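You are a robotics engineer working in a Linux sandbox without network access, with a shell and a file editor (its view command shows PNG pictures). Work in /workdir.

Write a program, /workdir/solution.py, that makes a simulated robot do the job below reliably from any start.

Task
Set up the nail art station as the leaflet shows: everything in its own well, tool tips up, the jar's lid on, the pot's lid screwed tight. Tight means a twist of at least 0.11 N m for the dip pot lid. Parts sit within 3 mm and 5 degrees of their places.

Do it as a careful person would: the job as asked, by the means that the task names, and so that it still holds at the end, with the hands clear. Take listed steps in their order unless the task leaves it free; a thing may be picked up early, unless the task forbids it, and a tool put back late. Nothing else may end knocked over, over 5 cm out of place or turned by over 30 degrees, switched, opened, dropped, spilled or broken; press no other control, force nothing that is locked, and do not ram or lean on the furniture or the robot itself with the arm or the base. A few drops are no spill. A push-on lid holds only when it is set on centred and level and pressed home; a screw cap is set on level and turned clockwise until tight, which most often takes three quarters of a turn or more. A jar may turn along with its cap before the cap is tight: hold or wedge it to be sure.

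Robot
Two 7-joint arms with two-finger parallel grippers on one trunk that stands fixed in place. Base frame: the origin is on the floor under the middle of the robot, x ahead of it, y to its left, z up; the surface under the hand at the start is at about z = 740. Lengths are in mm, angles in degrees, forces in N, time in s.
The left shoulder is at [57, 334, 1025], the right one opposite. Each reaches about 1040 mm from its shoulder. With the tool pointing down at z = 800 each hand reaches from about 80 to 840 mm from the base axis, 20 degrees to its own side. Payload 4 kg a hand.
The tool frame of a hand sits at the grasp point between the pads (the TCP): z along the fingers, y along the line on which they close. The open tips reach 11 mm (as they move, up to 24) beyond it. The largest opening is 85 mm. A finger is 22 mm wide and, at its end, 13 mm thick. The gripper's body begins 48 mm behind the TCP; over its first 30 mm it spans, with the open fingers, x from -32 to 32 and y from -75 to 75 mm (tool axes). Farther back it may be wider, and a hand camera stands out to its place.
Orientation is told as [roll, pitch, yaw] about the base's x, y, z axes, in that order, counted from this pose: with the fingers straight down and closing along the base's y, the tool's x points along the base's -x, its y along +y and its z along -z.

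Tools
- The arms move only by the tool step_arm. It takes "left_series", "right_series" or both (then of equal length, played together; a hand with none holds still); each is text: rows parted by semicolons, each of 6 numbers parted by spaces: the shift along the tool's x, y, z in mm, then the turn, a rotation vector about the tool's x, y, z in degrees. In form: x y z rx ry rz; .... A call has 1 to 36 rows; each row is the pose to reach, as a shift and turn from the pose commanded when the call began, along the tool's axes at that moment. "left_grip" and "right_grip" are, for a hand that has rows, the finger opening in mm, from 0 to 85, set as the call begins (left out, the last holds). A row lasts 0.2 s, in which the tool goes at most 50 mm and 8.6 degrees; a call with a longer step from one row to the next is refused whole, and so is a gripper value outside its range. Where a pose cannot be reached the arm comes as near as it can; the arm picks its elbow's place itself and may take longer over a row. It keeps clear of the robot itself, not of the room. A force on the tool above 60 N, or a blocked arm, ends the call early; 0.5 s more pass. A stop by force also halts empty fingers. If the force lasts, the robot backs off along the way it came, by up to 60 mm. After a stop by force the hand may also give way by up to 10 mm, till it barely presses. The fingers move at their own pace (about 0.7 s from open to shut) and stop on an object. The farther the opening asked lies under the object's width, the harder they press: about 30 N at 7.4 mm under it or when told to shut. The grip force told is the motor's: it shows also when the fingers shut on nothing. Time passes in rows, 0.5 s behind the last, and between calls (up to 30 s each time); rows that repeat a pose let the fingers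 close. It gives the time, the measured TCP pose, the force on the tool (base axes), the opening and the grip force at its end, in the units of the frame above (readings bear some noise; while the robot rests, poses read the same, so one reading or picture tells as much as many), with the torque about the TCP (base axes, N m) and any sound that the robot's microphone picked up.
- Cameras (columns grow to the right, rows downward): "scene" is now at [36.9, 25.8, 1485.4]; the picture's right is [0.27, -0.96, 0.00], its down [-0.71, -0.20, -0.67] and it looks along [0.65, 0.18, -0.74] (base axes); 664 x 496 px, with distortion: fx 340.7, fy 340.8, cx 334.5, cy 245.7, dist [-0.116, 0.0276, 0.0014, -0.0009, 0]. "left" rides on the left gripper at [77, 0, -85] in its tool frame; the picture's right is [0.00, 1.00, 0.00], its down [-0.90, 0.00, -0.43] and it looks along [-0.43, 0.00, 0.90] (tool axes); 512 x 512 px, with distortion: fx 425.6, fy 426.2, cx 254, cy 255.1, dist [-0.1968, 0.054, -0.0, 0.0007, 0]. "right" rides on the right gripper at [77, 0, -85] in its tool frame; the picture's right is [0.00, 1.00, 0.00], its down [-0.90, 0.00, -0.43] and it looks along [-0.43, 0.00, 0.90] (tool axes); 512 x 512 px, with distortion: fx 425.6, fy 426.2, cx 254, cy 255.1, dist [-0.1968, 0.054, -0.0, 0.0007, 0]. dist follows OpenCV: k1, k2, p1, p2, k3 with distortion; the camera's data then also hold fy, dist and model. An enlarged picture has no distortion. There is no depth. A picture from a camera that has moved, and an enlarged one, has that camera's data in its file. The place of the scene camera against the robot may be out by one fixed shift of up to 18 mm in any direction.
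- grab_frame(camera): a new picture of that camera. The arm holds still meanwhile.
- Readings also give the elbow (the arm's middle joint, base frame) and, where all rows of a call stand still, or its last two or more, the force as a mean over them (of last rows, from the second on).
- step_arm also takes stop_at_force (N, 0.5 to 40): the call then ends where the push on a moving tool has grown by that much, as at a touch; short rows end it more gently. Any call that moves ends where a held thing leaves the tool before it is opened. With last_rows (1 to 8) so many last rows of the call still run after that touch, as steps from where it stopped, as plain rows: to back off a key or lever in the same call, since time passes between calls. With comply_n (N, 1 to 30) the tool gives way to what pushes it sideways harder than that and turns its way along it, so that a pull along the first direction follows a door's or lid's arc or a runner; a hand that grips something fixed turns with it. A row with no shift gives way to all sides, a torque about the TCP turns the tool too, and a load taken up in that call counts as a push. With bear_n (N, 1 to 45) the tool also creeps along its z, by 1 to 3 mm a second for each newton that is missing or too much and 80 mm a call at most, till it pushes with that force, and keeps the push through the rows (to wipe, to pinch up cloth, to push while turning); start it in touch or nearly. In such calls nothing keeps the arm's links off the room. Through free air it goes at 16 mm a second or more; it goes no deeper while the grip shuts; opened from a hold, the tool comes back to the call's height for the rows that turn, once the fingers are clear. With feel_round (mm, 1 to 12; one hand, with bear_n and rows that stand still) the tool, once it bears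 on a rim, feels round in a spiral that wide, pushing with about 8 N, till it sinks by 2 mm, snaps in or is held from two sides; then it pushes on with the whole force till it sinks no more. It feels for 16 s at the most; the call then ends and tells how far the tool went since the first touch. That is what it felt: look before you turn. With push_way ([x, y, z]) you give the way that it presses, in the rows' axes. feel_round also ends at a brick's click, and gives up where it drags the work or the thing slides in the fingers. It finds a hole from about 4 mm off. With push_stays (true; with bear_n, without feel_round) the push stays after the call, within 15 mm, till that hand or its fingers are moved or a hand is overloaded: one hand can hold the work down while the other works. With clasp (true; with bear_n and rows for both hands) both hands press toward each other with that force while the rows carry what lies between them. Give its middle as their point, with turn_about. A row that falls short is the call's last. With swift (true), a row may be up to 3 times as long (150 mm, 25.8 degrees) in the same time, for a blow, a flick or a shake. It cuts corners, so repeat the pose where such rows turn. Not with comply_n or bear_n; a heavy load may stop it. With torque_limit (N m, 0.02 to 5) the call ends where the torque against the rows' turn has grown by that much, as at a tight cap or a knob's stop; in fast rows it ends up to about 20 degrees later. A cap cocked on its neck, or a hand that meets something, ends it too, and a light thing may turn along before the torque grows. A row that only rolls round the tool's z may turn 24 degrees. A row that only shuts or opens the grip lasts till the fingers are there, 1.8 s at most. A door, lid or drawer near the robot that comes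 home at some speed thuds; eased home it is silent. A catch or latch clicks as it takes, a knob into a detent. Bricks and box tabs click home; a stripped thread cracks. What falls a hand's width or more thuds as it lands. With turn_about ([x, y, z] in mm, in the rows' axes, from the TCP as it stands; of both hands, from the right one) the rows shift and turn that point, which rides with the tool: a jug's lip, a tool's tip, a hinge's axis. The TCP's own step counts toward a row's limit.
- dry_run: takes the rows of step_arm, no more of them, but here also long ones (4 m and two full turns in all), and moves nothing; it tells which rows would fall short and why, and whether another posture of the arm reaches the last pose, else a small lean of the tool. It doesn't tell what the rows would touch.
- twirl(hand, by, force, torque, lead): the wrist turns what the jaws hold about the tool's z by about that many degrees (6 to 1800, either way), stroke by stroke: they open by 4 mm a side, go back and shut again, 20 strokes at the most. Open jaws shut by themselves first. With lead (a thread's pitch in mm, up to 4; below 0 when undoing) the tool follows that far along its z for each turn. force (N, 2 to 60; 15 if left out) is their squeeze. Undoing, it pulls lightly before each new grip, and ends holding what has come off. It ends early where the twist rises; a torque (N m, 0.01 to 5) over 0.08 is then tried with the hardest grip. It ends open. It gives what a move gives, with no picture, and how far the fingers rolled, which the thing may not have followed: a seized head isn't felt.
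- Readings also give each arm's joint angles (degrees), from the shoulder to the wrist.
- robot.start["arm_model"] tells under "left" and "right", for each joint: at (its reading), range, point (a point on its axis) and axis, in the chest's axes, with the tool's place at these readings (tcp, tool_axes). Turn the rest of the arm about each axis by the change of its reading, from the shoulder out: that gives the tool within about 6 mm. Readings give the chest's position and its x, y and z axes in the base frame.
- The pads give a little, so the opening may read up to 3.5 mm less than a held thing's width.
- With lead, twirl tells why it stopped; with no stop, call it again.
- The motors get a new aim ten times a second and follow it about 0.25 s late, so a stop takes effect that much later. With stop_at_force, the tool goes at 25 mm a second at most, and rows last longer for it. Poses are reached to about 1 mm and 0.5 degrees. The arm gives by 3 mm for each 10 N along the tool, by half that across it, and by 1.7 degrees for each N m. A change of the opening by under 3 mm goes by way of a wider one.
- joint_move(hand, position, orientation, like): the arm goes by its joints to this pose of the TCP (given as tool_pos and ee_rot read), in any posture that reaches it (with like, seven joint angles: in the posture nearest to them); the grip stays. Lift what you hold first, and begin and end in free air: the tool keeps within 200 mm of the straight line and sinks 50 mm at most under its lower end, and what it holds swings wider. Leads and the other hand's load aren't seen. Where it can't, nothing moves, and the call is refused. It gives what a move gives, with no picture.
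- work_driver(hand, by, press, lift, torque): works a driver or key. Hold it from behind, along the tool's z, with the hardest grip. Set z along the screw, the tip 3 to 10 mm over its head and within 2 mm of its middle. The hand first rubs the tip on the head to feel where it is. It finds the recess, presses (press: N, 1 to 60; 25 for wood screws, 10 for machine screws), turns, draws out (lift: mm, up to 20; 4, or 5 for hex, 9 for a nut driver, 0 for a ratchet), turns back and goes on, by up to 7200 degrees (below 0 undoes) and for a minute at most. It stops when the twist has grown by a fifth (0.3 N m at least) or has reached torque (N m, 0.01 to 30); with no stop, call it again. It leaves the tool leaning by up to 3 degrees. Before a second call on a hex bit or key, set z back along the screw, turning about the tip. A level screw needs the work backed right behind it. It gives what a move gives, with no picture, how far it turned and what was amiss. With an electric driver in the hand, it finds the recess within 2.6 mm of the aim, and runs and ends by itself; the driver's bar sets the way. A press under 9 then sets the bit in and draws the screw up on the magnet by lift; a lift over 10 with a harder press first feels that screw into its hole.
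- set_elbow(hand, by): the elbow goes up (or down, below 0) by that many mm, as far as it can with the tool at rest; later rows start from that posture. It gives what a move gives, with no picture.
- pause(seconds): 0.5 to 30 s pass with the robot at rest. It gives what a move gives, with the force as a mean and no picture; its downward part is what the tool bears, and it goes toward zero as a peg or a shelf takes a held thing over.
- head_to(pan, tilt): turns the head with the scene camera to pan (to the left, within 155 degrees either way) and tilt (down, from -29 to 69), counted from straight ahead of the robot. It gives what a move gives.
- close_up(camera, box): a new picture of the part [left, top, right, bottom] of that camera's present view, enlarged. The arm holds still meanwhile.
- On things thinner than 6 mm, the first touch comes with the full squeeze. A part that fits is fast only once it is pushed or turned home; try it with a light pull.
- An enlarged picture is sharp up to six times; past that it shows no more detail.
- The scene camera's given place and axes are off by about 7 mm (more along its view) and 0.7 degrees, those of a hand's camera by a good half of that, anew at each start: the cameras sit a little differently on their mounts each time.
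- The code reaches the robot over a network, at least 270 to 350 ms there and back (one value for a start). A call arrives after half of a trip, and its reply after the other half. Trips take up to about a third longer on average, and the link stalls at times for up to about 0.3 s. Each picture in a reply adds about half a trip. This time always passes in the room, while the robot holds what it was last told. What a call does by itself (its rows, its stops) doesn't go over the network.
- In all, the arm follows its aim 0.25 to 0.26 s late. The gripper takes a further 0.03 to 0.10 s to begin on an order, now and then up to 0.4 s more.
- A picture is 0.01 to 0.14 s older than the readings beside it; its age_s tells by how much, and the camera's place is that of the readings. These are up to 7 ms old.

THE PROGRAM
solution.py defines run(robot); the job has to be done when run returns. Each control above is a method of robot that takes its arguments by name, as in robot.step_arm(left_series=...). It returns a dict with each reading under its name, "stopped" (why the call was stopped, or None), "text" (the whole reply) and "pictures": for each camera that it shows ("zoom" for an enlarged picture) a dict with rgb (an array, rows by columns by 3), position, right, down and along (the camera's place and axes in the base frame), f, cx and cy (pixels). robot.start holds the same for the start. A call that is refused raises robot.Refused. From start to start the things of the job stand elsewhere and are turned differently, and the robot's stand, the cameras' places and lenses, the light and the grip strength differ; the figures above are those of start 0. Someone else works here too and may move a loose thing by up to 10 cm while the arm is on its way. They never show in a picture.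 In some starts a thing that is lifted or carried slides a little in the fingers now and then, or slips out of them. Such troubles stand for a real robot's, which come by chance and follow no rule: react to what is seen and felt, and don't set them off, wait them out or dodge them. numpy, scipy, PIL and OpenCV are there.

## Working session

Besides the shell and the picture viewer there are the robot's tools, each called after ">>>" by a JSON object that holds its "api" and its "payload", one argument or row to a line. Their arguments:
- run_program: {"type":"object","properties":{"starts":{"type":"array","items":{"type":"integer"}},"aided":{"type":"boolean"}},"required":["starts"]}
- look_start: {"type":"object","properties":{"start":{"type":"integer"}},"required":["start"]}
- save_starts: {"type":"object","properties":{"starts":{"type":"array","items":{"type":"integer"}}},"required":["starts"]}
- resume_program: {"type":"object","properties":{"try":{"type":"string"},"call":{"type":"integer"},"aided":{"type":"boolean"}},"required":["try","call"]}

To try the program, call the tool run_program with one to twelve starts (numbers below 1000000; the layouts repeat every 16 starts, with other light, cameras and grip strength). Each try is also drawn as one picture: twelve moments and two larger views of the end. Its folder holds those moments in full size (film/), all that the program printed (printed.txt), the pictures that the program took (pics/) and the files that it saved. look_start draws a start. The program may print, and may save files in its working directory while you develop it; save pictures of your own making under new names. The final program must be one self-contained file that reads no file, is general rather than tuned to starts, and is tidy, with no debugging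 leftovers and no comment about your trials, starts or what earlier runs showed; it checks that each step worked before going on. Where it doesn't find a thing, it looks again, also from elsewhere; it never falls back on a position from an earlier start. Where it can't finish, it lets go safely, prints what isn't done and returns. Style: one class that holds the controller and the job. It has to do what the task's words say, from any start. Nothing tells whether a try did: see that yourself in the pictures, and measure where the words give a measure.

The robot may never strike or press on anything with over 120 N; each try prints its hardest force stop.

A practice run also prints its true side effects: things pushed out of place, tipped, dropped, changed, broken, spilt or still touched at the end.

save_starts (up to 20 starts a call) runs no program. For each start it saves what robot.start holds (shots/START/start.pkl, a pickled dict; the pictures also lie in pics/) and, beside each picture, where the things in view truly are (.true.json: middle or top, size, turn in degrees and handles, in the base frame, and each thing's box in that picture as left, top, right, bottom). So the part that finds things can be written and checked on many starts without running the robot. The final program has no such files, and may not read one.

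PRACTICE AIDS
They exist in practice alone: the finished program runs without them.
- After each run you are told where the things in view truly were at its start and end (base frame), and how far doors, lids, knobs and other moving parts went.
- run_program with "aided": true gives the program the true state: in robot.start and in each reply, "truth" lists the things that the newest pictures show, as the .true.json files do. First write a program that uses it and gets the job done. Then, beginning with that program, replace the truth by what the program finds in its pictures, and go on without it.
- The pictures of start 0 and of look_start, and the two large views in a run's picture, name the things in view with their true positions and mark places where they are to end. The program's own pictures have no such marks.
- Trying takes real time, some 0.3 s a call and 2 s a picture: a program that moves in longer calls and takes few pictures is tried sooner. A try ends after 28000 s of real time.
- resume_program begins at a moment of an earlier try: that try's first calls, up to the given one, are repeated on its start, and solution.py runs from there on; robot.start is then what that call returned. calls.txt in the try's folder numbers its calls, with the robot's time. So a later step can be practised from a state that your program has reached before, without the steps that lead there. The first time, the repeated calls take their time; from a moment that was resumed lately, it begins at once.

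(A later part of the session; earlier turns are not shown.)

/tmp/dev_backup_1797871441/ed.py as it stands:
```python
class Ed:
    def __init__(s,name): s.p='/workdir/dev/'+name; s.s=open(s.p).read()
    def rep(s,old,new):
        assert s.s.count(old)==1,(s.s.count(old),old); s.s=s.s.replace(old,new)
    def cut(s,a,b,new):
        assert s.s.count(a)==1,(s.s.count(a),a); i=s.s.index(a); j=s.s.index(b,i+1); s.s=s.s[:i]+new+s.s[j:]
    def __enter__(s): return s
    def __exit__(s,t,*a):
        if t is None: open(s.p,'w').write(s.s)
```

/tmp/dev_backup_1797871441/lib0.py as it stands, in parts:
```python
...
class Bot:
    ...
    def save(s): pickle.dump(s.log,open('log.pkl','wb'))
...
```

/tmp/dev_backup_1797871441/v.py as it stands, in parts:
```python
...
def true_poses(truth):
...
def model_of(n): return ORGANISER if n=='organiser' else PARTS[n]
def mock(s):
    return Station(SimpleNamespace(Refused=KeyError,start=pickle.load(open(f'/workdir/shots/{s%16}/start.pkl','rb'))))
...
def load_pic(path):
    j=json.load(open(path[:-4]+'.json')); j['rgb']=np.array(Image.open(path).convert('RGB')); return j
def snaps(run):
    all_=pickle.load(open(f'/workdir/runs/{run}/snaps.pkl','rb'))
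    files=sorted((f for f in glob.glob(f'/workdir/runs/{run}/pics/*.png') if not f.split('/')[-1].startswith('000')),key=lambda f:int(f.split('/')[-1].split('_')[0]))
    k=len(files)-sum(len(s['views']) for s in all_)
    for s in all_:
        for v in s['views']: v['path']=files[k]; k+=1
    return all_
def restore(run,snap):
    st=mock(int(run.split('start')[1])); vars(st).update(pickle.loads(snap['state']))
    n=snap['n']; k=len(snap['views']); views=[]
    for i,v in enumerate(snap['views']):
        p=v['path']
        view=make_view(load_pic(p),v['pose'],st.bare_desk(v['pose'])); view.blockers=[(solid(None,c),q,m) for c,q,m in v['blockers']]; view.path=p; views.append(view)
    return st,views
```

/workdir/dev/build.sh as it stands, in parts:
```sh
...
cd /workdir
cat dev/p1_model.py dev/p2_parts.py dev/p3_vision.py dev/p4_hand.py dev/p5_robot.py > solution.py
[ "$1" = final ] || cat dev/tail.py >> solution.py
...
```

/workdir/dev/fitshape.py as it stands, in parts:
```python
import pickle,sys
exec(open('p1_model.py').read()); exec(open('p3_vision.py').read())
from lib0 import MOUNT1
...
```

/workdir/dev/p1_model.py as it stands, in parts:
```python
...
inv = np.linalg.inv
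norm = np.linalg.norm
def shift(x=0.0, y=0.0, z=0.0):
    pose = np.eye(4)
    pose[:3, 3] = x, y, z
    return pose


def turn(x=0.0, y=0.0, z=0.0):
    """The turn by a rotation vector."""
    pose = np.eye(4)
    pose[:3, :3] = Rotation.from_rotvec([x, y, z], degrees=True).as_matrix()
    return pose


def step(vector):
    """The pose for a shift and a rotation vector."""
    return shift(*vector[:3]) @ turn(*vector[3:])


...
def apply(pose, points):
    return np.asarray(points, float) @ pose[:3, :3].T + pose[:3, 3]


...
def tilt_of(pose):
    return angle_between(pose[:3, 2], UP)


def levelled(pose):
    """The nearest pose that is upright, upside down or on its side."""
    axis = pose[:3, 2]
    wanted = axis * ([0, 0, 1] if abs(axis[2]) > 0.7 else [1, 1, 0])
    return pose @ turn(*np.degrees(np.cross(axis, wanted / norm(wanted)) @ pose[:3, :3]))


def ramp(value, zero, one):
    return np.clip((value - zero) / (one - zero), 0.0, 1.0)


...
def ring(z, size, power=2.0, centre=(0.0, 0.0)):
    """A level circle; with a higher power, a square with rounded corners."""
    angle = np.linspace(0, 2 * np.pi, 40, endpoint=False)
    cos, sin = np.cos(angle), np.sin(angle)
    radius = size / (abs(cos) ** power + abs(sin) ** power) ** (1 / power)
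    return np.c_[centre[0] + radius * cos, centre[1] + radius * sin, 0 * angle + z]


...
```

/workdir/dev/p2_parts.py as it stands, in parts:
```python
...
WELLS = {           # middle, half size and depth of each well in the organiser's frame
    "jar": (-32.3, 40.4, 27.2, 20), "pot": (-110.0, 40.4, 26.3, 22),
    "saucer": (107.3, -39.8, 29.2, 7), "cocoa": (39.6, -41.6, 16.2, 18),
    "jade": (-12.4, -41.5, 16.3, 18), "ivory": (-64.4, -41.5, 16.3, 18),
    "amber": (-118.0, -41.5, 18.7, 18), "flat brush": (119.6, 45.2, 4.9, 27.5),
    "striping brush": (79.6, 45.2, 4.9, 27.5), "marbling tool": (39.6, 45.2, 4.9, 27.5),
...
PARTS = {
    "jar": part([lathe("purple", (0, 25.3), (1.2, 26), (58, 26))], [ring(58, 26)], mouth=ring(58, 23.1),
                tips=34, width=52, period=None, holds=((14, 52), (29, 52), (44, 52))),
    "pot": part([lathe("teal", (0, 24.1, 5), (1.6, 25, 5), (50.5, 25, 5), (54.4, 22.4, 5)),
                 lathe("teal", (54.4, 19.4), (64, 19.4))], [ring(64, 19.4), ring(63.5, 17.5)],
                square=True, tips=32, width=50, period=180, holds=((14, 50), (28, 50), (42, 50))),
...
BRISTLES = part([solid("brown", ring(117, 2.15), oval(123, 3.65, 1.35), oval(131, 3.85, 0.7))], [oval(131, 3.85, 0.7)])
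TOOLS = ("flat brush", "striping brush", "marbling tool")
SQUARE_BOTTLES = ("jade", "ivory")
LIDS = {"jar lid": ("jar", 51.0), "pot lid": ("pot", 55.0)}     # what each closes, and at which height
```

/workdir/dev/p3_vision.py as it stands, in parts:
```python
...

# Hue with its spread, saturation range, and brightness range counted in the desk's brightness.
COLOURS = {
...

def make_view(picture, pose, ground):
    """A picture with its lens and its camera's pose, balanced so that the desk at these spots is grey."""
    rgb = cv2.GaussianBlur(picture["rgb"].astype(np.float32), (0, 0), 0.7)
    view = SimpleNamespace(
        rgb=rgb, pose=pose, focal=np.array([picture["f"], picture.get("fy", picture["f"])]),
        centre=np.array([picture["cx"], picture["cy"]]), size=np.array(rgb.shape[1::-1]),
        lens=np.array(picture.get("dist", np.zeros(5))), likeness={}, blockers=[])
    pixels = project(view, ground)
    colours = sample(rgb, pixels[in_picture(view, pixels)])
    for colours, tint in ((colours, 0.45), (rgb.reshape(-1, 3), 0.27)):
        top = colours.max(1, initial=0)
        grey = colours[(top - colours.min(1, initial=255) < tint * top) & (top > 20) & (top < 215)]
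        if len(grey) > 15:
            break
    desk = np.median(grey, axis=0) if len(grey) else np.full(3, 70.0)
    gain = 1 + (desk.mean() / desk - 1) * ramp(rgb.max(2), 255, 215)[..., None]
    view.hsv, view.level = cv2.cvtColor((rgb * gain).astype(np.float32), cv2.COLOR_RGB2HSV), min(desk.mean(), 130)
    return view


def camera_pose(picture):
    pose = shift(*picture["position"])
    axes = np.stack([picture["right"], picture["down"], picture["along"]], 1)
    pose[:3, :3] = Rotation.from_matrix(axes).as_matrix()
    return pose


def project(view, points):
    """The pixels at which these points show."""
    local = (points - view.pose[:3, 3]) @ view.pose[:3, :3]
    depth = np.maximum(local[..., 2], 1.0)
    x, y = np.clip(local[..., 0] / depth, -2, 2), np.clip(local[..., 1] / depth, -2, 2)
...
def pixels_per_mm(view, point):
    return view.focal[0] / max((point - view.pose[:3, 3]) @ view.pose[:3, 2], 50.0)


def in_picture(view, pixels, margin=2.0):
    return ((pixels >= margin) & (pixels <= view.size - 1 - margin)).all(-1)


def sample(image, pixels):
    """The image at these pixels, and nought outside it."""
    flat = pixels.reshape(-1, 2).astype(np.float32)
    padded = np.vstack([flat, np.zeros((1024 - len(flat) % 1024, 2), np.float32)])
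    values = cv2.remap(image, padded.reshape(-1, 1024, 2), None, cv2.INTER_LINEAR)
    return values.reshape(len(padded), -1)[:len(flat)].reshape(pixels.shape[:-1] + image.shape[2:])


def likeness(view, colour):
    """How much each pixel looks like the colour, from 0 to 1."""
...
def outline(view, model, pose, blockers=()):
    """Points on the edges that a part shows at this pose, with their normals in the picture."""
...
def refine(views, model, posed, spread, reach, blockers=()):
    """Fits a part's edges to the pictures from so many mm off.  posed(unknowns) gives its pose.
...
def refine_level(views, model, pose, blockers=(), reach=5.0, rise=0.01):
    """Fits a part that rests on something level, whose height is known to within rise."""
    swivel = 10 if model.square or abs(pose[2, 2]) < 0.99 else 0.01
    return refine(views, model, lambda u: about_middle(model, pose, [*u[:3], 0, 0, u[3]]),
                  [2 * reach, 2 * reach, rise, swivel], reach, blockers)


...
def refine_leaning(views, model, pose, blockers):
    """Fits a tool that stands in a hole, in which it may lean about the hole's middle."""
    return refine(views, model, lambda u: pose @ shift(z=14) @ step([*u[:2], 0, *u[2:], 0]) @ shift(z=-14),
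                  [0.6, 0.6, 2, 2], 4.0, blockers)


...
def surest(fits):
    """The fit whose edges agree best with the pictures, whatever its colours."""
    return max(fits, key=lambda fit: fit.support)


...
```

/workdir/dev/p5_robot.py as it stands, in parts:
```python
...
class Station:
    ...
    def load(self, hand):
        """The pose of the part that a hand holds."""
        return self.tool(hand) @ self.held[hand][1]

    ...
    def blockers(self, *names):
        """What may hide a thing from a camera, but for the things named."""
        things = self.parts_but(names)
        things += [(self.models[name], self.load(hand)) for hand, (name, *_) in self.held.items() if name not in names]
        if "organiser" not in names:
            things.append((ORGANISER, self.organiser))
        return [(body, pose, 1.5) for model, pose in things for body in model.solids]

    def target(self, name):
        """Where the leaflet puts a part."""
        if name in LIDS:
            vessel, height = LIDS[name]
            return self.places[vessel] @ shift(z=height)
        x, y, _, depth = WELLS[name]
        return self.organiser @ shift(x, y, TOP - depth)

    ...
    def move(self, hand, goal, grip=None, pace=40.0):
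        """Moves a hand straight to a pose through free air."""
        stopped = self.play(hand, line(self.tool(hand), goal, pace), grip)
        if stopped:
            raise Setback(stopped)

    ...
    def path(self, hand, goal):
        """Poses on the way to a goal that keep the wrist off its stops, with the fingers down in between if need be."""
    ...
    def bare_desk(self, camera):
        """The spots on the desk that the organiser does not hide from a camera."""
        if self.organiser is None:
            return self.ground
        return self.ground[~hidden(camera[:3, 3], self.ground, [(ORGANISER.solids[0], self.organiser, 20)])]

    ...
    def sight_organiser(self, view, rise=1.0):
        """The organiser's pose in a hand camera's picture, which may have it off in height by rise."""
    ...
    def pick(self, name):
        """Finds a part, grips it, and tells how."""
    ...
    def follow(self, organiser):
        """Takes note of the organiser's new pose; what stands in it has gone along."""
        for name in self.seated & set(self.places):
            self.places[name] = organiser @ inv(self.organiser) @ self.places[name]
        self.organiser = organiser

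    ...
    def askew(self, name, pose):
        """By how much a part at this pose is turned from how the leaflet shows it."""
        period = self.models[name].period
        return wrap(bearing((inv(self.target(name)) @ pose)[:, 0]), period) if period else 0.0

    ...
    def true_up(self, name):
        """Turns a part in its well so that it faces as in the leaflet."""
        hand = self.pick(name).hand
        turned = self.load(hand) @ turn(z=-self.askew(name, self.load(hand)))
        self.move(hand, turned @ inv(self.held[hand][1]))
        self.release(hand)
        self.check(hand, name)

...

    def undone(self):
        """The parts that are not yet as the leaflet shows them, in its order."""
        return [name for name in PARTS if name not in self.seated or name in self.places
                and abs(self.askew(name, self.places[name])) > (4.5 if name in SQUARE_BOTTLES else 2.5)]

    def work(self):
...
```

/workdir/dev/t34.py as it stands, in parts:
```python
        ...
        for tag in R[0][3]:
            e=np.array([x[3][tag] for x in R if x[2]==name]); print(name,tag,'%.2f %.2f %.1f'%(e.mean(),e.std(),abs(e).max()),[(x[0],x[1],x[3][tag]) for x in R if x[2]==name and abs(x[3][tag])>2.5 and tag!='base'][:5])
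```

```bash
cd /workdir/dev; for r in 019 024 036; do for d in ../runs/${r}_start*; do [ -f $d/trace.txt ] && grep -hE 'in place (flat|strip|marb)' $d/trace.txt | grep -vE '/0$' | sed "s|^|$(basename $d) |" | cut -c1-150; done; done | head -40; echo; grep -vE '^   \.' ../runs/036_start416/trace.txt | awk '$1>=70 && $1<=92' | cut -c1-170; cat show.py
```

```text
024_start193 285 t662 r1273 in place flat brush True 0.74 [0.1, 0.1] -0.15 err[-0.5, -0.8, -0.6] true@-86.0/2
036_start432 334 t823 r1784 in place striping brush True 0.70 [0.1, 0.1] 0.00 err[1.1, 0.7, -0.3] true@-116.0/3
036_start432 380 t925 r1910 in place striping brush True 0.40 [0.6, 0.7] 0.00 err[1.9, 0.8, -0.3] true@-116.0/3

70 t205 r827 sight jar lid 0.49 [742.8, 113.5, 739.9]@-0.0 err[-0.2, -0.5, -0.1] true@-135.0/0
74 t211 r837 closed jar lid 15.30 err[-0.5, 0.1, -0.1] true@-135.0/1
77 t220 r862 load jar lid [0.0, 0.4, -0.6] [-0.1, -0.2, -0.2] err[-0.1, -0.2, -0.2] true@-135.0/1
82 t230 r885 choose jar lid left [149.9, -0.0, 0.0] cost=13.27 lean=0 back=0.00 more=20 direct=True
84 t235 r896 sight jar lid 1.67 [579.0, -5.0, 774.3]@-0.1 err[0.0, -0.0, 0.3] true@-135.0/0
84 t235 r903 choose jar lid left [149.9, -0.0, 0.0] cost=12.88 lean=0 back=0.00 more=20 direct=True
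87 t243 r914 find jar lid 0.60 0.74 [578.8, -5.3, 773.9]@-0.0 err[-0.2, -0.3, -0.1] true@-135.0/0
87 t243 r916 find jar lid 0.68 0.63 [510.6, -9.7, 773.9]@0.0 err[-68.4, -4.7, -0.1] true@-135.0/0
87 t243 r916 sight jar lid 68.60 [510.6, -9.7, 773.9]@-0.1 err[-68.4, -4.7, -0.1] true@-135.0/0
87 t243 r916 SETBACK jar lid it was moved @pick<put_away
89 t250 r928 choose jar lid left [149.9, 0.0, 0.0] cost=13.22 lean=0 back=0.00 more=20 direct=True
91 t255 r938 find jar lid 0.20 0.20 [501.5, -6.0, 773.9]@-0.0 err[-77.5, -1.0, -0.1] true@-135.0/0
91 t255 r940 find jar lid 0.63 0.81 [579.2, -5.0, 773.9]@-0.0 err[0.2, -0.0, -0.1] true@-135.0/0
91 t255 r940 sight jar lid 68.76 [579.2, -5.0, 773.9]@-0.1 err[0.2, -0.0, -0.1] true@-135.0/0
91 t255 r944 choose jar lid left [134.9, 0.0, 0.0] cost=13.48 lean=0 back=0.00 more=20 direct=True
# show.py run n,n,... [name ...]: pictures with model outlines
exec(open('/workdir/dev/v.py').read())
ims=[]
for arg in sys.argv[1:]:
    run,ns=arg.split(':'); ns=[int(n) for n in ns.split(',')]
    for s in snaps(run):
        if s['n'] in ns:
            st,vs=restore(run,s)
            for v in vs:
                im=load_pic(v.path)['rgb'].copy()
                if st.organiser is not None:
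                    draw(im,v,ORGANISER,st.organiser,(0,255,255),st.blockers('organiser'))
                    for n,p in st.places.items(): draw(im,v,PARTS[n],p,(0,255,0),st.blockers(n))
                    for h,(n,*_) in st.held.items(): draw(im,v,PARTS[n],st.load(h),(255,255,0),st.blockers(n))
                cv2.putText(im,'%s:%d'%(run,s['n']),(3,14),0,0.5,(255,255,0),1); c=np.zeros((512,max(512,im.shape[1]),3),np.uint8); c[:im.shape[0],:im.shape[1]]=im[:512]; ims.append(c)
W=max(i.shape[1] for i in ims); ims=[np.pad(i,((0,0),(0,W-i.shape[1]),(0,0))) for i in ims]
k=3 if len(ims)!=4 else 2
while len(ims)%k and len(ims)>k: ims.append(0*ims[0])
Image.fromarray(np.vstack([np.hstack(ims[i:i+k]) for i in range(0,len(ims),k)])).save('/tmp/a.png')
```

```bash
cd /workdir/dev; python3 show.py 036_start416:84,87,91 036_start199:49,213 036_start432:334
```

```text
(no output)
```

View /tmp/a.png

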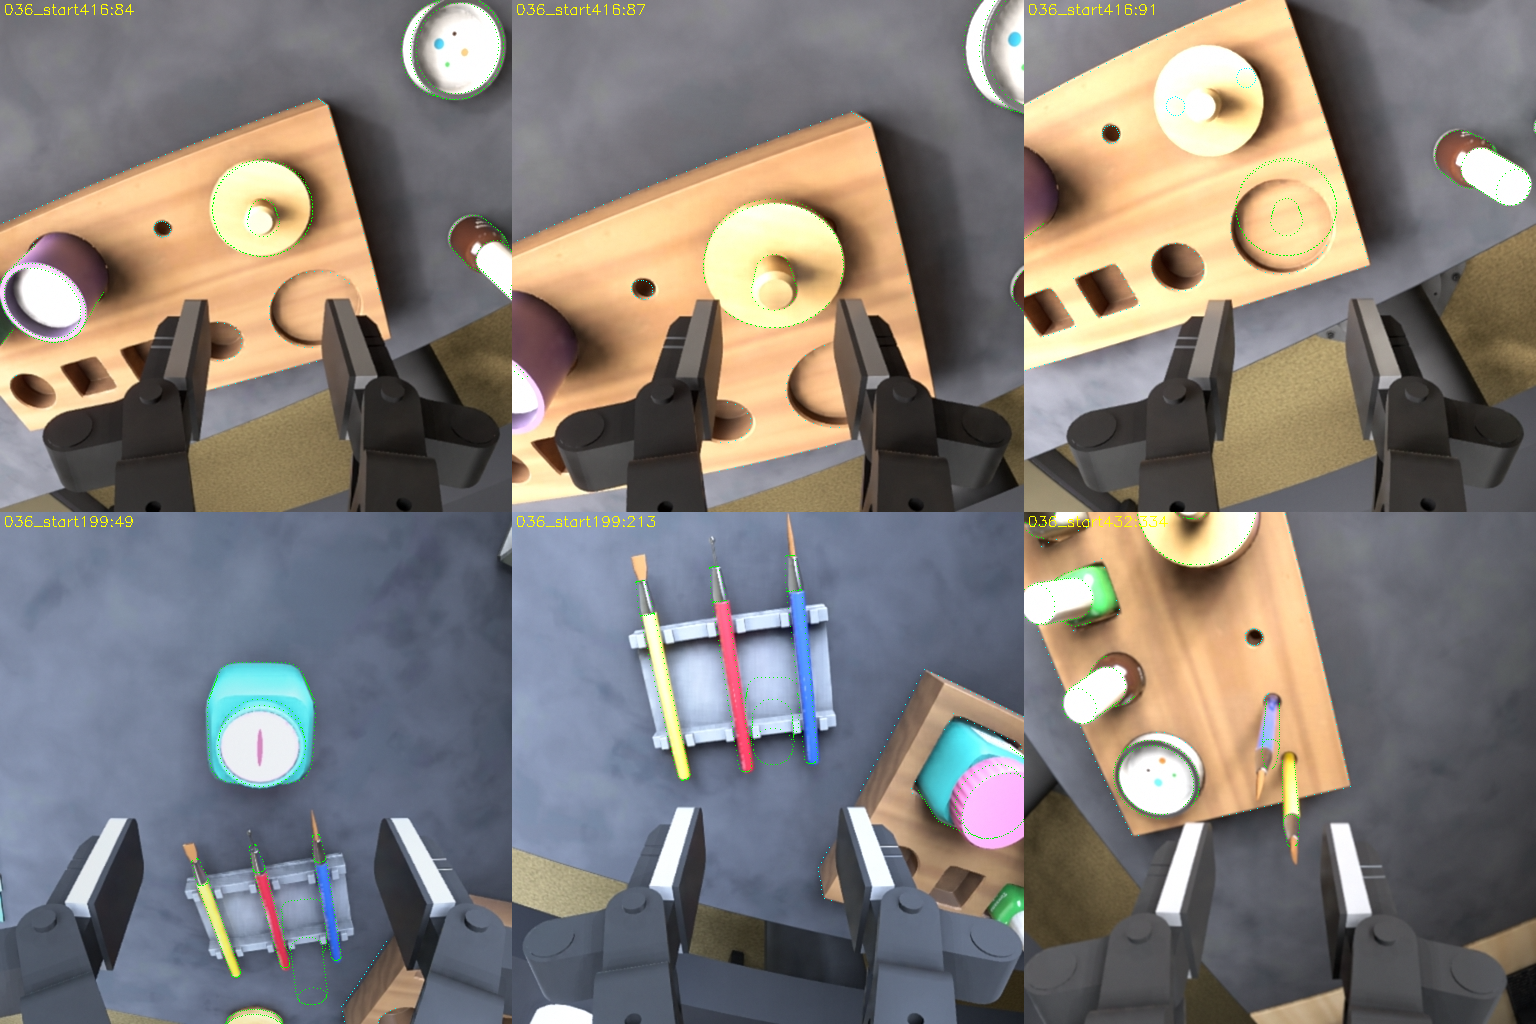

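```bash
cd /workdir/dev; cat > t48.py <<'E'
exec(open('v.py').read())
import os
rows={}
for d in sorted(glob.glob('/workdir/runs/0*_start*')):
    r=os.path.basename(d)
    if r[:3] not in ('014','015','016','018','019','024','036') or not os.path.exists(d+'/snaps.pkl'): continue
    if 'The station is set up' not in open(d+'/printed.txt').read(): continue
    T=pickle.load(open(d+'/snaps.pkl','rb'))[-1]['truth']
    if 'organiser' not in T: continue
    o=T['organiser']; O=shift(*o['centre'])@turn(z=o['yaw'])
    for n,(x,y,_,_) in WELLS.items():
        t=T[n]; e=apply(inv(O),t['centre'])[:2]-[x,y]
        rows.setdefault(n,[]).append((round(float(norm(e)),1),t['tilt'],r))
for n,L in rows.items():
    L.sort(reverse=True); print(n,len(L),'median',L[len(L)//2][0],L[:5])
E
python3 t48.py; python3 -c "
import pickle
print(pickle.load(open('/workdir/runs/036_start432/snaps.pkl','rb'))[-1]['truth']['striping brush'])"; grep -E '^   \. (32[5-9]|33[0-4]) ' ../runs/036_start432/trace.txt | cut -c1-210;  grep -vE '^   \.' ../runs/036_start432/trace.txt | awk '$1>=315 && $1<=335' | cut -c1-170
```

```text
jar 35 median 1.0 [(1.9, 0, '036_start432'), (1.8, 0, '036_start416'), (1.5, 0, '019_start89'), (1.5, 0, '019_start87'), (1.4, 0, '024_start206')]
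pot 35 median 1.3 [(2.2, 0, '019_start82'), (2.1, 0, '019_start83'), (1.9, 0, '019_start81'), (1.8, 0, '024_start197'), (1.8, 0, '024_start195')]
saucer 35 median 0.9 [(1.9, 0, '036_start199'), (1.9, 0, '019_start89'), (1.9, 0, '019_start83'), (1.5, 0, '024_start196'), (1.4, 0, '036_start489')]
cocoa 35 median 0.7 [(1.9, 0, '036_start420'), (1.5, 0, '024_start198'), (1.3, 0, '024_start194'), (1.3, 0, '019_start92'), (1.3, 0, '019_start82')]
jade 35 median 0.8 [(2.7, 0, '036_start589'), (2.1, 0, '024_start200'), (2.0, 0, '019_start81'), (1.8, 0, '024_start202'), (1.6, 0, '019_start88')]
ivory 35 median 0.8 [(1.8, 0, '036_start512'), (1.6, 0, '036_start438'), (1.5, 0, '024_start202'), (1.4, 0, '024_start192'), (1.1, 0, '036_start199')]
amber 35 median 0.8 [(1.9, 0, '024_start202'), (1.7, 0, '019_start81'), (1.6, 0, '019_start84'), (1.5, 0, '024_start200'), (1.4, 0, '036_start589')]
flat brush 35 median 1.0 [(2.2, 0, '036_start420'), (2.2, 0, '036_start416'), (2.2, 0, '024_start192'), (1.8, 0, '036_start496'), (1.8, 0, '036_start432')]
striping brush 35 median 1.0 [(4.1, 3, '036_start432'), (1.9, 0, '036_start496'), (1.9, 0, '036_start416'), (1.8, 0, '036_start420'), (1.4, 0, '024_start206')]
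marbling tool 35 median 0.7 [(2.0, 0, '036_start416'), (1.3, 0, '036_start496'), (1.3, 0, '024_start204'), (1.3, 0, '024_start192'), (1.3, 0, '019_start80')]
{'name': 'striping brush', 'centre': [584.0, 11.0, 816.0], 'size': [8.0, 8.0, 140.0], 'yaw': -116.0, 'tilt': 3, 'foot_top_z': [746.0, 886.0]}
   . 325 t808 step r n14  -> [588.0, 13.0, 953.6] [-0.2, 0.2, -115.5] w7.7 F[-0.3, 0.1, -0.8] M[-0.02, -0.02, 0.0] j[34, 49, 4, 48, -3, 83, 33] 
   . 326 t809 step r n2  -> [586.6, 13.3, 921.1] [0.1, 0.5, -115.6] w7.7 F[-1.0, 0.2, 0.5] M[0.02, 0.02, 0.01] j[35, 49, 6, 53, -5, 77, 34] 
   . 328 t812 step r n1  -> [588.2, 13.0, 906.4] [-0.1, -0.1, -115.6] w7.7 F[-0.2, -0.1, 1.0] M[-0.04, 0.04, 0.0] j[35, 51, 6, 53, -4, 76, 34] 
   . 329 t814 step r n6 {'stop_at_force': 4} -> [586.8, 13.2, 877.3] [-0.4, 0.3, -115.6] w7.7 F[-0.3, -0.9, -0.1] M[0.0, 0.01, 0.02] j[35, 52, 5, 57, -5, 72, 34] 
   . 330 t815 step r n1  -> [587.6, 13.0, 878.4] [-0.4, 0.3, -115.6] w7.7 F[0.0, -0.3, -0.4] M[0.04, 0.01, 0.01] j[35, 52, 5, 56, -5, 72, 34] 
   . 331 t820 step r n23 {'stop_at_force': 2.5} -> [587.2, 12.5, 847.0] [0.1, 0.4, -115.6] w7.7 F[-0.5, -0.3, -0.1] M[0.0, 0.0, 0.0] j[35, 53, 5, 60, -4, 67, 34] stopped in row 23 (right hand): the force on the
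   . 332 t821 step r n1 {'right_grip': 31.7} -> [587.2, 12.5, 846.9] [0.1, 0.3, -115.6] w31.5 F[0.1, 0.4, -0.1] M[0.0, 0.02, 0.01] j[35, 53, 5, 60, -4, 67, 34] 
   . 333 t823 step r n4  -> [587.2, 12.4, 946.8] [0.1, 0.3, -115.6] w31.5 F[0.1, -0.5, -0.3] M[0.01, 0.0, 0.01] j[35, 49, 5, 50, -4, 81, 33] 
315 t779 r1728 closed striping brush 7.50 err[-0.5, 0.5, -0.5] true@-98.0/90
317 t785 r1737 load striping brush [0.2, 0.1, -0.8] [-0.0, -0.2, 0.0] err[-0.2, -0.1, -0.6] true@180.0/45
321 t797 r1750 closed striping brush 7.70 err[-0.1, -0.0, -0.8] true@180.0/45
327 t809 r1766 load striping brush [-0.6, 0.4, -0.5] [-0.2, -0.1, 0.0] err[-0.5, -0.3, 1.2] true@-116.0/0
327 t809 r1766 organiser [0.1, -0.4, 0.7, 0.0, 0.0, 0.0]
331 t820 r1779 lower striping brush -1.23 [0.5, -0.5]
334 t823 r1784 organiser [0.8, 0.3, -1.6, 0.0, 0.0, 0.0]
334 t823 r1784 in place striping brush True 0.70 [0.1, 0.1] 0.00 err[1.1, 0.7, -0.3] true@-116.0/3
334 t823 r1784 choose marbling tool left [171.8, 0.0, 0.0] cost=25.63 lean=-90 back=0.00 more=20 direct=True
```

```bash
cd /workdir/dev; python3 - <<'E'
from ed import Ed
with Ed('p3_vision.py') as e:
    e.rep('''    """Fits a tool that stands in a hole, in which it may lean about the hole's middle."""
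    return refine(views, model, lambda u: pose @ shift(z=14) @ step([*u[:2], 0, *u[2:], 0]) @ shift(z=-14),
                  [0.6, 0.6, 2, 2], 4.0, blockers)
''','''    """Fits a tool that stands in a hole, upright or leaning on its side."""
    def fit_from(lean):
        return refine(views, model, lambda u: pose @ PIVOT @ step([*u[:2], 0, *(lean + u[2:]), 0]) @ inv(PIVOT),
                      [0.6, 0.6, 2, 2], 4.0, blockers)

    fit = fit_from(np.zeros(2))
    if fit.support < 0.9:
        leaning = surest(fit_from(lean) for lean in ring(0, 3)[::5, :2])
        fit = leaning if leaning.support > fit.support + 0.05 else fit
    return fit
''')
with Ed('p2_parts.py') as e:
    e.rep('''TOOLS = ("flat brush", "striping brush", "marbling tool")
''','''TOOLS = ("flat brush", "striping brush", "marbling tool")
PIVOT = shift(z=14)     # the point about which a tool leans in its hole
''')
E
cat > t49.py <<'E'
exec(open('v.py').read())
import os,re
from multiprocessing import Pool
def one(r):
    out=[]
    L=[l for l in open(f'/workdir/runs/{r}/trace.txt') if re.match(r'\d+ \S+ \S+ in place (flat|strip|marb)',l)]
    S=snaps(r); last=int(L[-1].split()[0])
    for l in L:
        n=int(l.split()[0]); name=' '.join(l.split()[5:7])
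        if n==last: ss=[s for s in S if n-14<=s['n']<=n and len(s['views'])==1 and name in pickle.loads(s['state'])['seated'] and 'marbling tool' in pickle.loads(s['state'])['seated']][-4:]
        else: ss=[s for s in S if s['n']==n][:1]
        if not ss: continue
        vs=[]
        for s in ss:
            st,(v,)=restore(r,s)
            if n==last: v.pose=st.organiser@inv(st.sight_organiser(v))@v.pose
            else: st.follow(st.sight_organiser(v))
            vs.append(v)
        t0=time.time(); f=refine_leaning(vs,PARTS[name],st.target(name),st.blockers(name))
        off=norm(apply(inv(st.target(name))@f.pose,[0,0,PARTS[name].height/2])[:2])
        out.append((round(float(off),1),round(float(tilt_of(f.pose)),1),round(float(f.support),2),ss[-1]['truth'][name]['tilt'],len(vs),r,n,name,round(time.time()-t0,1)))
    return out
if __name__=='__main__':
    runs=[os.path.basename(d) for k in sys.argv[1:] for d in sorted(glob.glob(f'/workdir/runs/{k}*')) if 'is set up' in open(d+'/printed.txt').read()]
    with Pool(2) as p: R=sum(p.map(one,runs),[])
    R.sort(reverse=True)
    print(len(R)); [print(x) for x in R[:14]]; print('true leaning'); [print(x) for x in R if x[3]]
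    print('support pct',np.percentile([x[2] for x in R],[0,5,50]),'time',np.mean([x[-1] for x in R]))
E
export OMP_NUM_THREADS=1 OPENBLAS_NUM_THREADS=1; time python3 t49.py 024 036
```

```text
174
(3.6, 3.6, 0.8, 3, 1, '036_start432', 334, 'striping brush', 0.8)
(3.4, 3.0, 0.78, 3, 4, '036_start432', 380, 'striping brush', 2.9)
(2.4, 2.6, 0.81, 2, 1, '024_start193', 285, 'flat brush', 0.6)
(1.3, 1.1, 0.71, 0, 1, '036_start589', 301, 'striping brush', 0.7)
(1.2, 1.2, 0.81, 0, 1, '036_start409', 311, 'striping brush', 0.6)
(1.2, 1.1, 0.71, 0, 1, '036_start489', 300, 'marbling tool', 0.6)
(1.2, 0.3, 0.68, 0, 4, '036_start409', 359, 'striping brush', 2.8)
(1.1, 1.0, 0.63, 0, 1, '036_start199', 344, 'striping brush', 0.7)
(1.0, 0.9, 0.88, 0, 1, '036_start416', 322, 'flat brush', 0.6)
(1.0, 0.9, 0.82, 0, 1, '024_start192', 301, 'flat brush', 0.7)
(1.0, 0.6, 0.83, 0, 1, '036_start409', 349, 'marbling tool', 0.6)
(1.0, 0.6, 0.83, 0, 1, '024_start202', 290, 'flat brush', 0.7)
(1.0, 0.5, 0.73, 0, 4, '036_start555', 327, 'striping brush', 2.5)
(0.9, 0.8, 0.9, 0, 1, '036_start199', 304, 'flat brush', 0.7)
true leaning
(3.6, 3.6, 0.8, 3, 1, '036_start432', 334, 'striping brush', 0.8)
(3.4, 3.0, 0.78, 3, 4, '036_start432', 380, 'striping brush', 2.9)
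(2.4, 2.6, 0.81, 2, 1, '024_start193', 285, 'flat brush', 0.6)
support pct [0.     0.6465 0.79  ] time 1.3804597701149424
real	2m49.115s
user	5m2.759s
sys	0m5.298s
```

```bash
cd /workdir/dev; cp p3_vision.py /tmp/p3_before.py; python3 - <<'E'
from ed import Ed
with Ed('p3_vision.py') as e:
    e.cut('def make_view(','def camera_pose(','''def make_view(picture, pose, ground):
    """A picture with its lens and its camera's pose, balanced so that the desk at these spots is grey."""
    rgb = cv2.GaussianBlur(picture["rgb"].astype(np.float32), (0, 0), 0.7)
    view = SimpleNamespace(
        rgb=rgb, pose=pose, focal=np.array([picture["f"], picture.get("fy", picture["f"])]),
        centre=np.array([picture["cx"], picture["cy"]]), size=np.array(rgb.shape[1::-1]),
        lens=np.array(picture.get("dist", np.zeros(5))), likeness={}, blockers=[])
    desk = desk_colour(view, ground)
    gain = 1 + (desk.mean(-1, keepdims=True) / desk - 1) * ramp(rgb.max(2), 255, 215)[..., None]
    view.hsv = cv2.cvtColor((rgb * gain).astype(np.float32), cv2.COLOR_RGB2HSV)
    view.level = np.minimum(desk.mean(-1), 130)
    return view


def greyish(colours, tint):
    top = colours.max(-1)
    return (top - colours.min(-1) < tint * top) & (top > 20) & (top < 215)


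def desk_colour(view, ground):
    """The desk's colour at each pixel, by the nearest of these spots on it; without any, the picture's grey."""
    pixels = project(view, ground)
    pixels = pixels[in_picture(view, pixels) & greyish(sample(view.rgb, pixels), 0.45)]
    if len(pixels) < 16:
        return np.median(np.vstack([view.rgb[greyish(view.rgb, 0.27)], [70, 70, 70]]), axis=0)
    nodes = (np.dstack(np.meshgrid(range(8), range(8))) + 0.5) * view.size / 8
    nearest = cKDTree(pixels).query(nodes, min(len(pixels), NEAREST))[1]
    return cv2.resize(np.median(sample(view.rgb, pixels)[nearest], axis=2), view.size)


''')
    e.rep('# Hue with its spread','NEAREST = 120\n# Hue with its spread')
with Ed('p5_robot.py') as e:
    e.rep('''        """Turns a part in its well so that it faces as in the leaflet."""
        hand = self.pick(name).hand
        turned = self.load(hand) @ turn(z=-self.askew(name, self.load(hand)))
        self.move(hand, turned @ inv(self.held[hand][1]))
''','''        """Sets a part upright in its well, and turns it so that it faces as in the leaflet."""
        hand = self.pick(name).hand
        upright = levelled(self.load(hand) @ PIVOT) @ inv(PIVOT)
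        self.move(hand, upright @ turn(z=-self.askew(name, upright)) @ inv(self.held[hand][1]))
''')
    e.rep('''    def undone(self):
        """The parts that are not yet as the leaflet shows them, in its order."""
        return [name for name in PARTS if name not in self.seated or name in self.places
                and abs(self.askew(name, self.places[name])) > (4.5 if name in SQUARE_BOTTLES else 2.5)]
''','''    def crooked(self, name):
        """Whether a part that sits in its well leans there, or faces the wrong way."""
        pose = self.places[name]
        return tilt_of(pose) > 1.9 or abs(self.askew(name, pose)) > (4.5 if name in SQUARE_BOTTLES else 2.5)

    def undone(self):
        """The parts that are not yet as the leaflet shows them, in its order."""
        return [name for name in PARTS if name not in self.seated or name in self.places and self.crooked(name)]
''')
E
cat > t50.py <<'E'
exec(open('v.py').read())
import os
from multiprocessing import Pool
def prep(r):
    S=snaps(r); s0=S[0]
    later=next(s for s in S if pickle.loads(s['state'])['places'])
    st=mock(int(r.split('start')[1])); vars(st).update(pickle.loads(later['state']))
    T=true_poses(list(s0['truth'].values()))
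    pics=[(load_pic(v['path']),st.scene_error@v['pose']) for v in s0['views']]
    return st,T,pics
def one(r):
    global NEAREST
    st,T,pics=prep(r); out={}
    for key,k in (('old',0),('glob',10000),('l120',120),('l60',60)):
        NEAREST=k
        vs=[make_view(p,q,st.bare_desk(q) if k else np.zeros((0,3))) for p,q in pics]
        for n,m in PARTS.items():
            bl=[(b,T[j],1.5) for j in T if j!=n for b in model_of(j).solids]
            f=refine_level(vs,m,T[n],bl,reach=3); out[key,n]=(round(float(f.score),2),round(float(f.support),2))
    return out
if __name__=='__main__':
    runs=[os.path.basename(d) for k in sys.argv[1:] for d in sorted(glob.glob(f'/workdir/runs/{k}*')) if 'is set up' in open(d+'/printed.txt').read()]
    with Pool(2) as p: R=dict(zip(runs,p.map(one,runs)))
    for n in PARTS:
        print(n)
        for key in ('old','glob','l120','l60'):
            L=sorted((R[r][key,n][0],r.split('start')[1]) for r in R); print('   %5s med %.2f'%(key,L[len(L)//2][0]),' '.join('%.2f(%s)'%x for x in L[:5]))
E
export OMP_NUM_THREADS=1 OPENBLAS_NUM_THREADS=1; time python3 t50.py 024 036
```

```text
jar
     old med 0.65 0.54(193) 0.55(194) 0.55(589) 0.56(489) 0.59(196)
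    glob med 0.63 0.53(193) 0.55(194) 0.55(489) 0.57(589) 0.59(196)
    l120 med 0.63 0.49(193) 0.53(489) 0.55(194) 0.58(589) 0.59(196)
     l60 med 0.62 0.48(193) 0.54(489) 0.55(194) 0.58(589) 0.59(196)
pot
     old med 0.68 0.52(432) 0.65(192) 0.65(195) 0.65(512) 0.66(193)
    glob med 0.69 0.53(432) 0.59(512) 0.64(195) 0.66(192) 0.66(193)
    l120 med 0.69 0.52(432) 0.64(195) 0.64(512) 0.66(192) 0.66(193)
     l60 med 0.69 0.51(432) 0.64(195) 0.64(512) 0.65(193) 0.66(192)
jar lid
     old med 0.74 0.65(193) 0.66(194) 0.67(200) 0.67(489) 0.69(598)
    glob med 0.73 0.62(512) 0.65(193) 0.66(194) 0.67(200) 0.67(489)
    l120 med 0.74 0.66(193) 0.70(194) 0.70(200) 0.70(416) 0.70(489)
     l60 med 0.75 0.66(193) 0.70(194) 0.70(200) 0.70(416) 0.70(489)
pot lid
     old med 0.88 0.78(199) 0.81(420) 0.82(589) 0.83(432) 0.84(193)
    glob med 0.87 0.79(420) 0.82(432) 0.82(496) 0.83(192) 0.83(193)
    l120 med 0.87 0.77(420) 0.77(512) 0.79(192) 0.82(193) 0.82(198)
     l60 med 0.88 0.77(420) 0.77(512) 0.79(192) 0.82(193) 0.82(496)
saucer
     old med 0.76 0.48(197) 0.56(555) 0.59(195) 0.66(589) 0.70(432)
    glob med 0.76 0.60(512) 0.61(555) 0.64(197) 0.67(195) 0.70(416)
    l120 med 0.85 0.69(432) 0.71(416) 0.75(598) 0.76(438) 0.78(200)
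     l60 med 0.85 0.70(432) 0.72(416) 0.75(438) 0.75(598) 0.78(200)
cocoa
     old med 0.81 0.63(432) 0.67(199) 0.71(196) 0.71(555) 0.72(589)
    glob med 0.81 0.62(432) 0.70(199) 0.72(555) 0.72(589) 0.76(196)
    l120 med 0.83 0.67(432) 0.75(589) 0.77(199) 0.78(196) 0.78(555)
     l60 med 0.83 0.69(432) 0.75(589) 0.76(199) 0.78(196) 0.79(409)
jade
     old med 0.88 0.80(206) 0.81(432) 0.82(202) 0.83(194) 0.83(199)
    glob med 0.88 0.80(206) 0.81(432) 0.82(202) 0.83(194) 0.83(416)
    l120 med 0.88 0.81(432) 0.82(202) 0.82(206) 0.84(194) 0.85(193)
     l60 med 0.88 0.81(202) 0.81(206) 0.81(432) 0.84(194) 0.85(416)
ivory
     old med 0.80 0.42(199) 0.56(589) 0.57(420) 0.59(196) 0.69(512)
    glob med 0.82 0.59(196) 0.59(420) 0.65(199) 0.71(432) 0.72(512)
    l120 med 0.86 0.61(196) 0.61(420) 0.77(432) 0.80(416) 0.82(199)
     l60 med 0.87 0.61(196) 0.61(420) 0.77(432) 0.80(416) 0.81(199)
amber
     old med 0.82 0.70(199) 0.74(598) 0.75(489) 0.77(195) 0.77(416)
    glob med 0.83 0.71(199) 0.73(598) 0.75(489) 0.77(195) 0.77(416)
    l120 med 0.83 0.73(199) 0.74(598) 0.75(489) 0.77(195) 0.77(416)
     l60 med 0.83 0.73(199) 0.74(598) 0.75(489) 0.77(195) 0.77(416)
flat brush
     old med 0.74 0.57(598) 0.59(416) 0.59(420) 0.61(193) 0.61(432)
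    glob med 0.74 0.57(598) 0.59(416) 0.60(420) 0.60(432) 0.61(193)
    l120 med 0.78 0.57(598) 0.59(416) 0.60(420) 0.60(432) 0.60(438)
     l60 med 0.78 0.57(598) 0.59(416) 0.60(420) 0.60(432) 0.60(438)
striping brush
     old med 0.70 0.59(432) 0.61(416) 0.63(420) 0.64(199) 0.65(196)
    glob med 0.70 0.59(432) 0.60(416) 0.62(420) 0.65(196) 0.65(199)
    l120 med 0.72 0.58(432) 0.59(416) 0.61(420) 0.65(199) 0.66(196)
     l60 med 0.71 0.58(432) 0.59(416) 0.61(420) 0.65(199) 0.66(598)
marbling tool
     old med 0.69 0.59(432) 0.63(193) 0.64(416) 0.65(200) 0.66(420)
    glob med 0.70 0.60(432) 0.63(193) 0.64(416) 0.65(200) 0.66(420)
    l120 med 0.73 0.60(432) 0.63(416) 0.65(193) 0.66(598) 0.67(200)
     l60 med 0.73 0.60(432) 0.63(416) 0.65(193) 0.66(598) 0.67(200)
real	2m39.648s
user	4m47.365s
sys	0m6.486s
```

```bash
cd /workdir/dev; cat > t51.py <<'E'
exec(open('t50.py').read().split("def one")[0])
ims=[]
def tile(v,pose,bl):
    m=PARTS['jar']; f=refine_level([v],m,pose,bl,reach=3); c=project(v,apply(f.pose,[0,0,29])); r=int(50*pixels_per_mm(v,f.pose[:3,3]+[0,0,40]))
    crop=lambda im: cv2.resize(cv2.getRectSubPix(im.astype(np.float32),(2*r,2*r),tuple(map(float,c))),(220,220))
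    a=crop(v.rgb); b=np.dstack([crop(likeness(v,'purple')*255)]*3); a=np.ascontiguousarray(a.astype(np.uint8)); cv2.putText(a,'%.2f %.2f'%(f.score,f.support),(3,14),0,0.5,(255,255,0),1)
    e=outline(v,m,f.pose,bl); px=project(v,apply(f.pose,e.points))-max(1.8,1.3*pixels_per_mm(v,f.pose[:3,3]))*e.normals
    h=sample(v.hsv,px[e.owners==0]); print(np.percentile(h[:,0],[10,50,90]).round(),np.percentile(h[:,1],[10,30,50,90]).round(2),np.percentile(h[:,2],[10,50,90]).round())
    ims.append(np.vstack([a,b.astype(np.uint8)]))
for r in ('024_start193','036_start489','024_start194'):
    st,T,pics=prep(r); vs=[make_view(p,q,st.bare_desk(q)) for p,q in pics]
    v=min(vs,key=lambda v:norm(project(v,T['jar'][:3,3])-v.size/2)); tile(v,T['jar'],[])
for r,n in (('036_start598',33),('036_start598',50),('036_start416',31),('036_start598',48)):
    s=[s for s in snaps(r) if s['n']==n][0]; st,vs=restore(r,s); tile(vs[0],true_poses(list(s['truth'].values()))['jar'],[])
Image.fromarray(np.hstack(ims)).save('/tmp/a.png')
E
python3 t51.py
```

```text
[244. 284. 326.] [0.03 0.04 0.16 0.31] [ 58. 124. 227.]
[152. 277. 296.] [0.05 0.08 0.12 0.26] [ 52. 123. 224.]
[ 58. 270. 308.] [0.08 0.09 0.18 0.3 ] [ 43.  76. 217.]
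[259. 280. 305.] [0.   0.   0.05 0.28] [142. 252. 255.]
[263. 279. 298.] [0.   0.03 0.08 0.29] [136. 252. 255.]
[268. 286. 304.] [0.   0.   0.03 0.28] [184. 254. 255.]
[217. 273. 291.] [0.   0.01 0.04 0.25] [106. 251. 254.]
```

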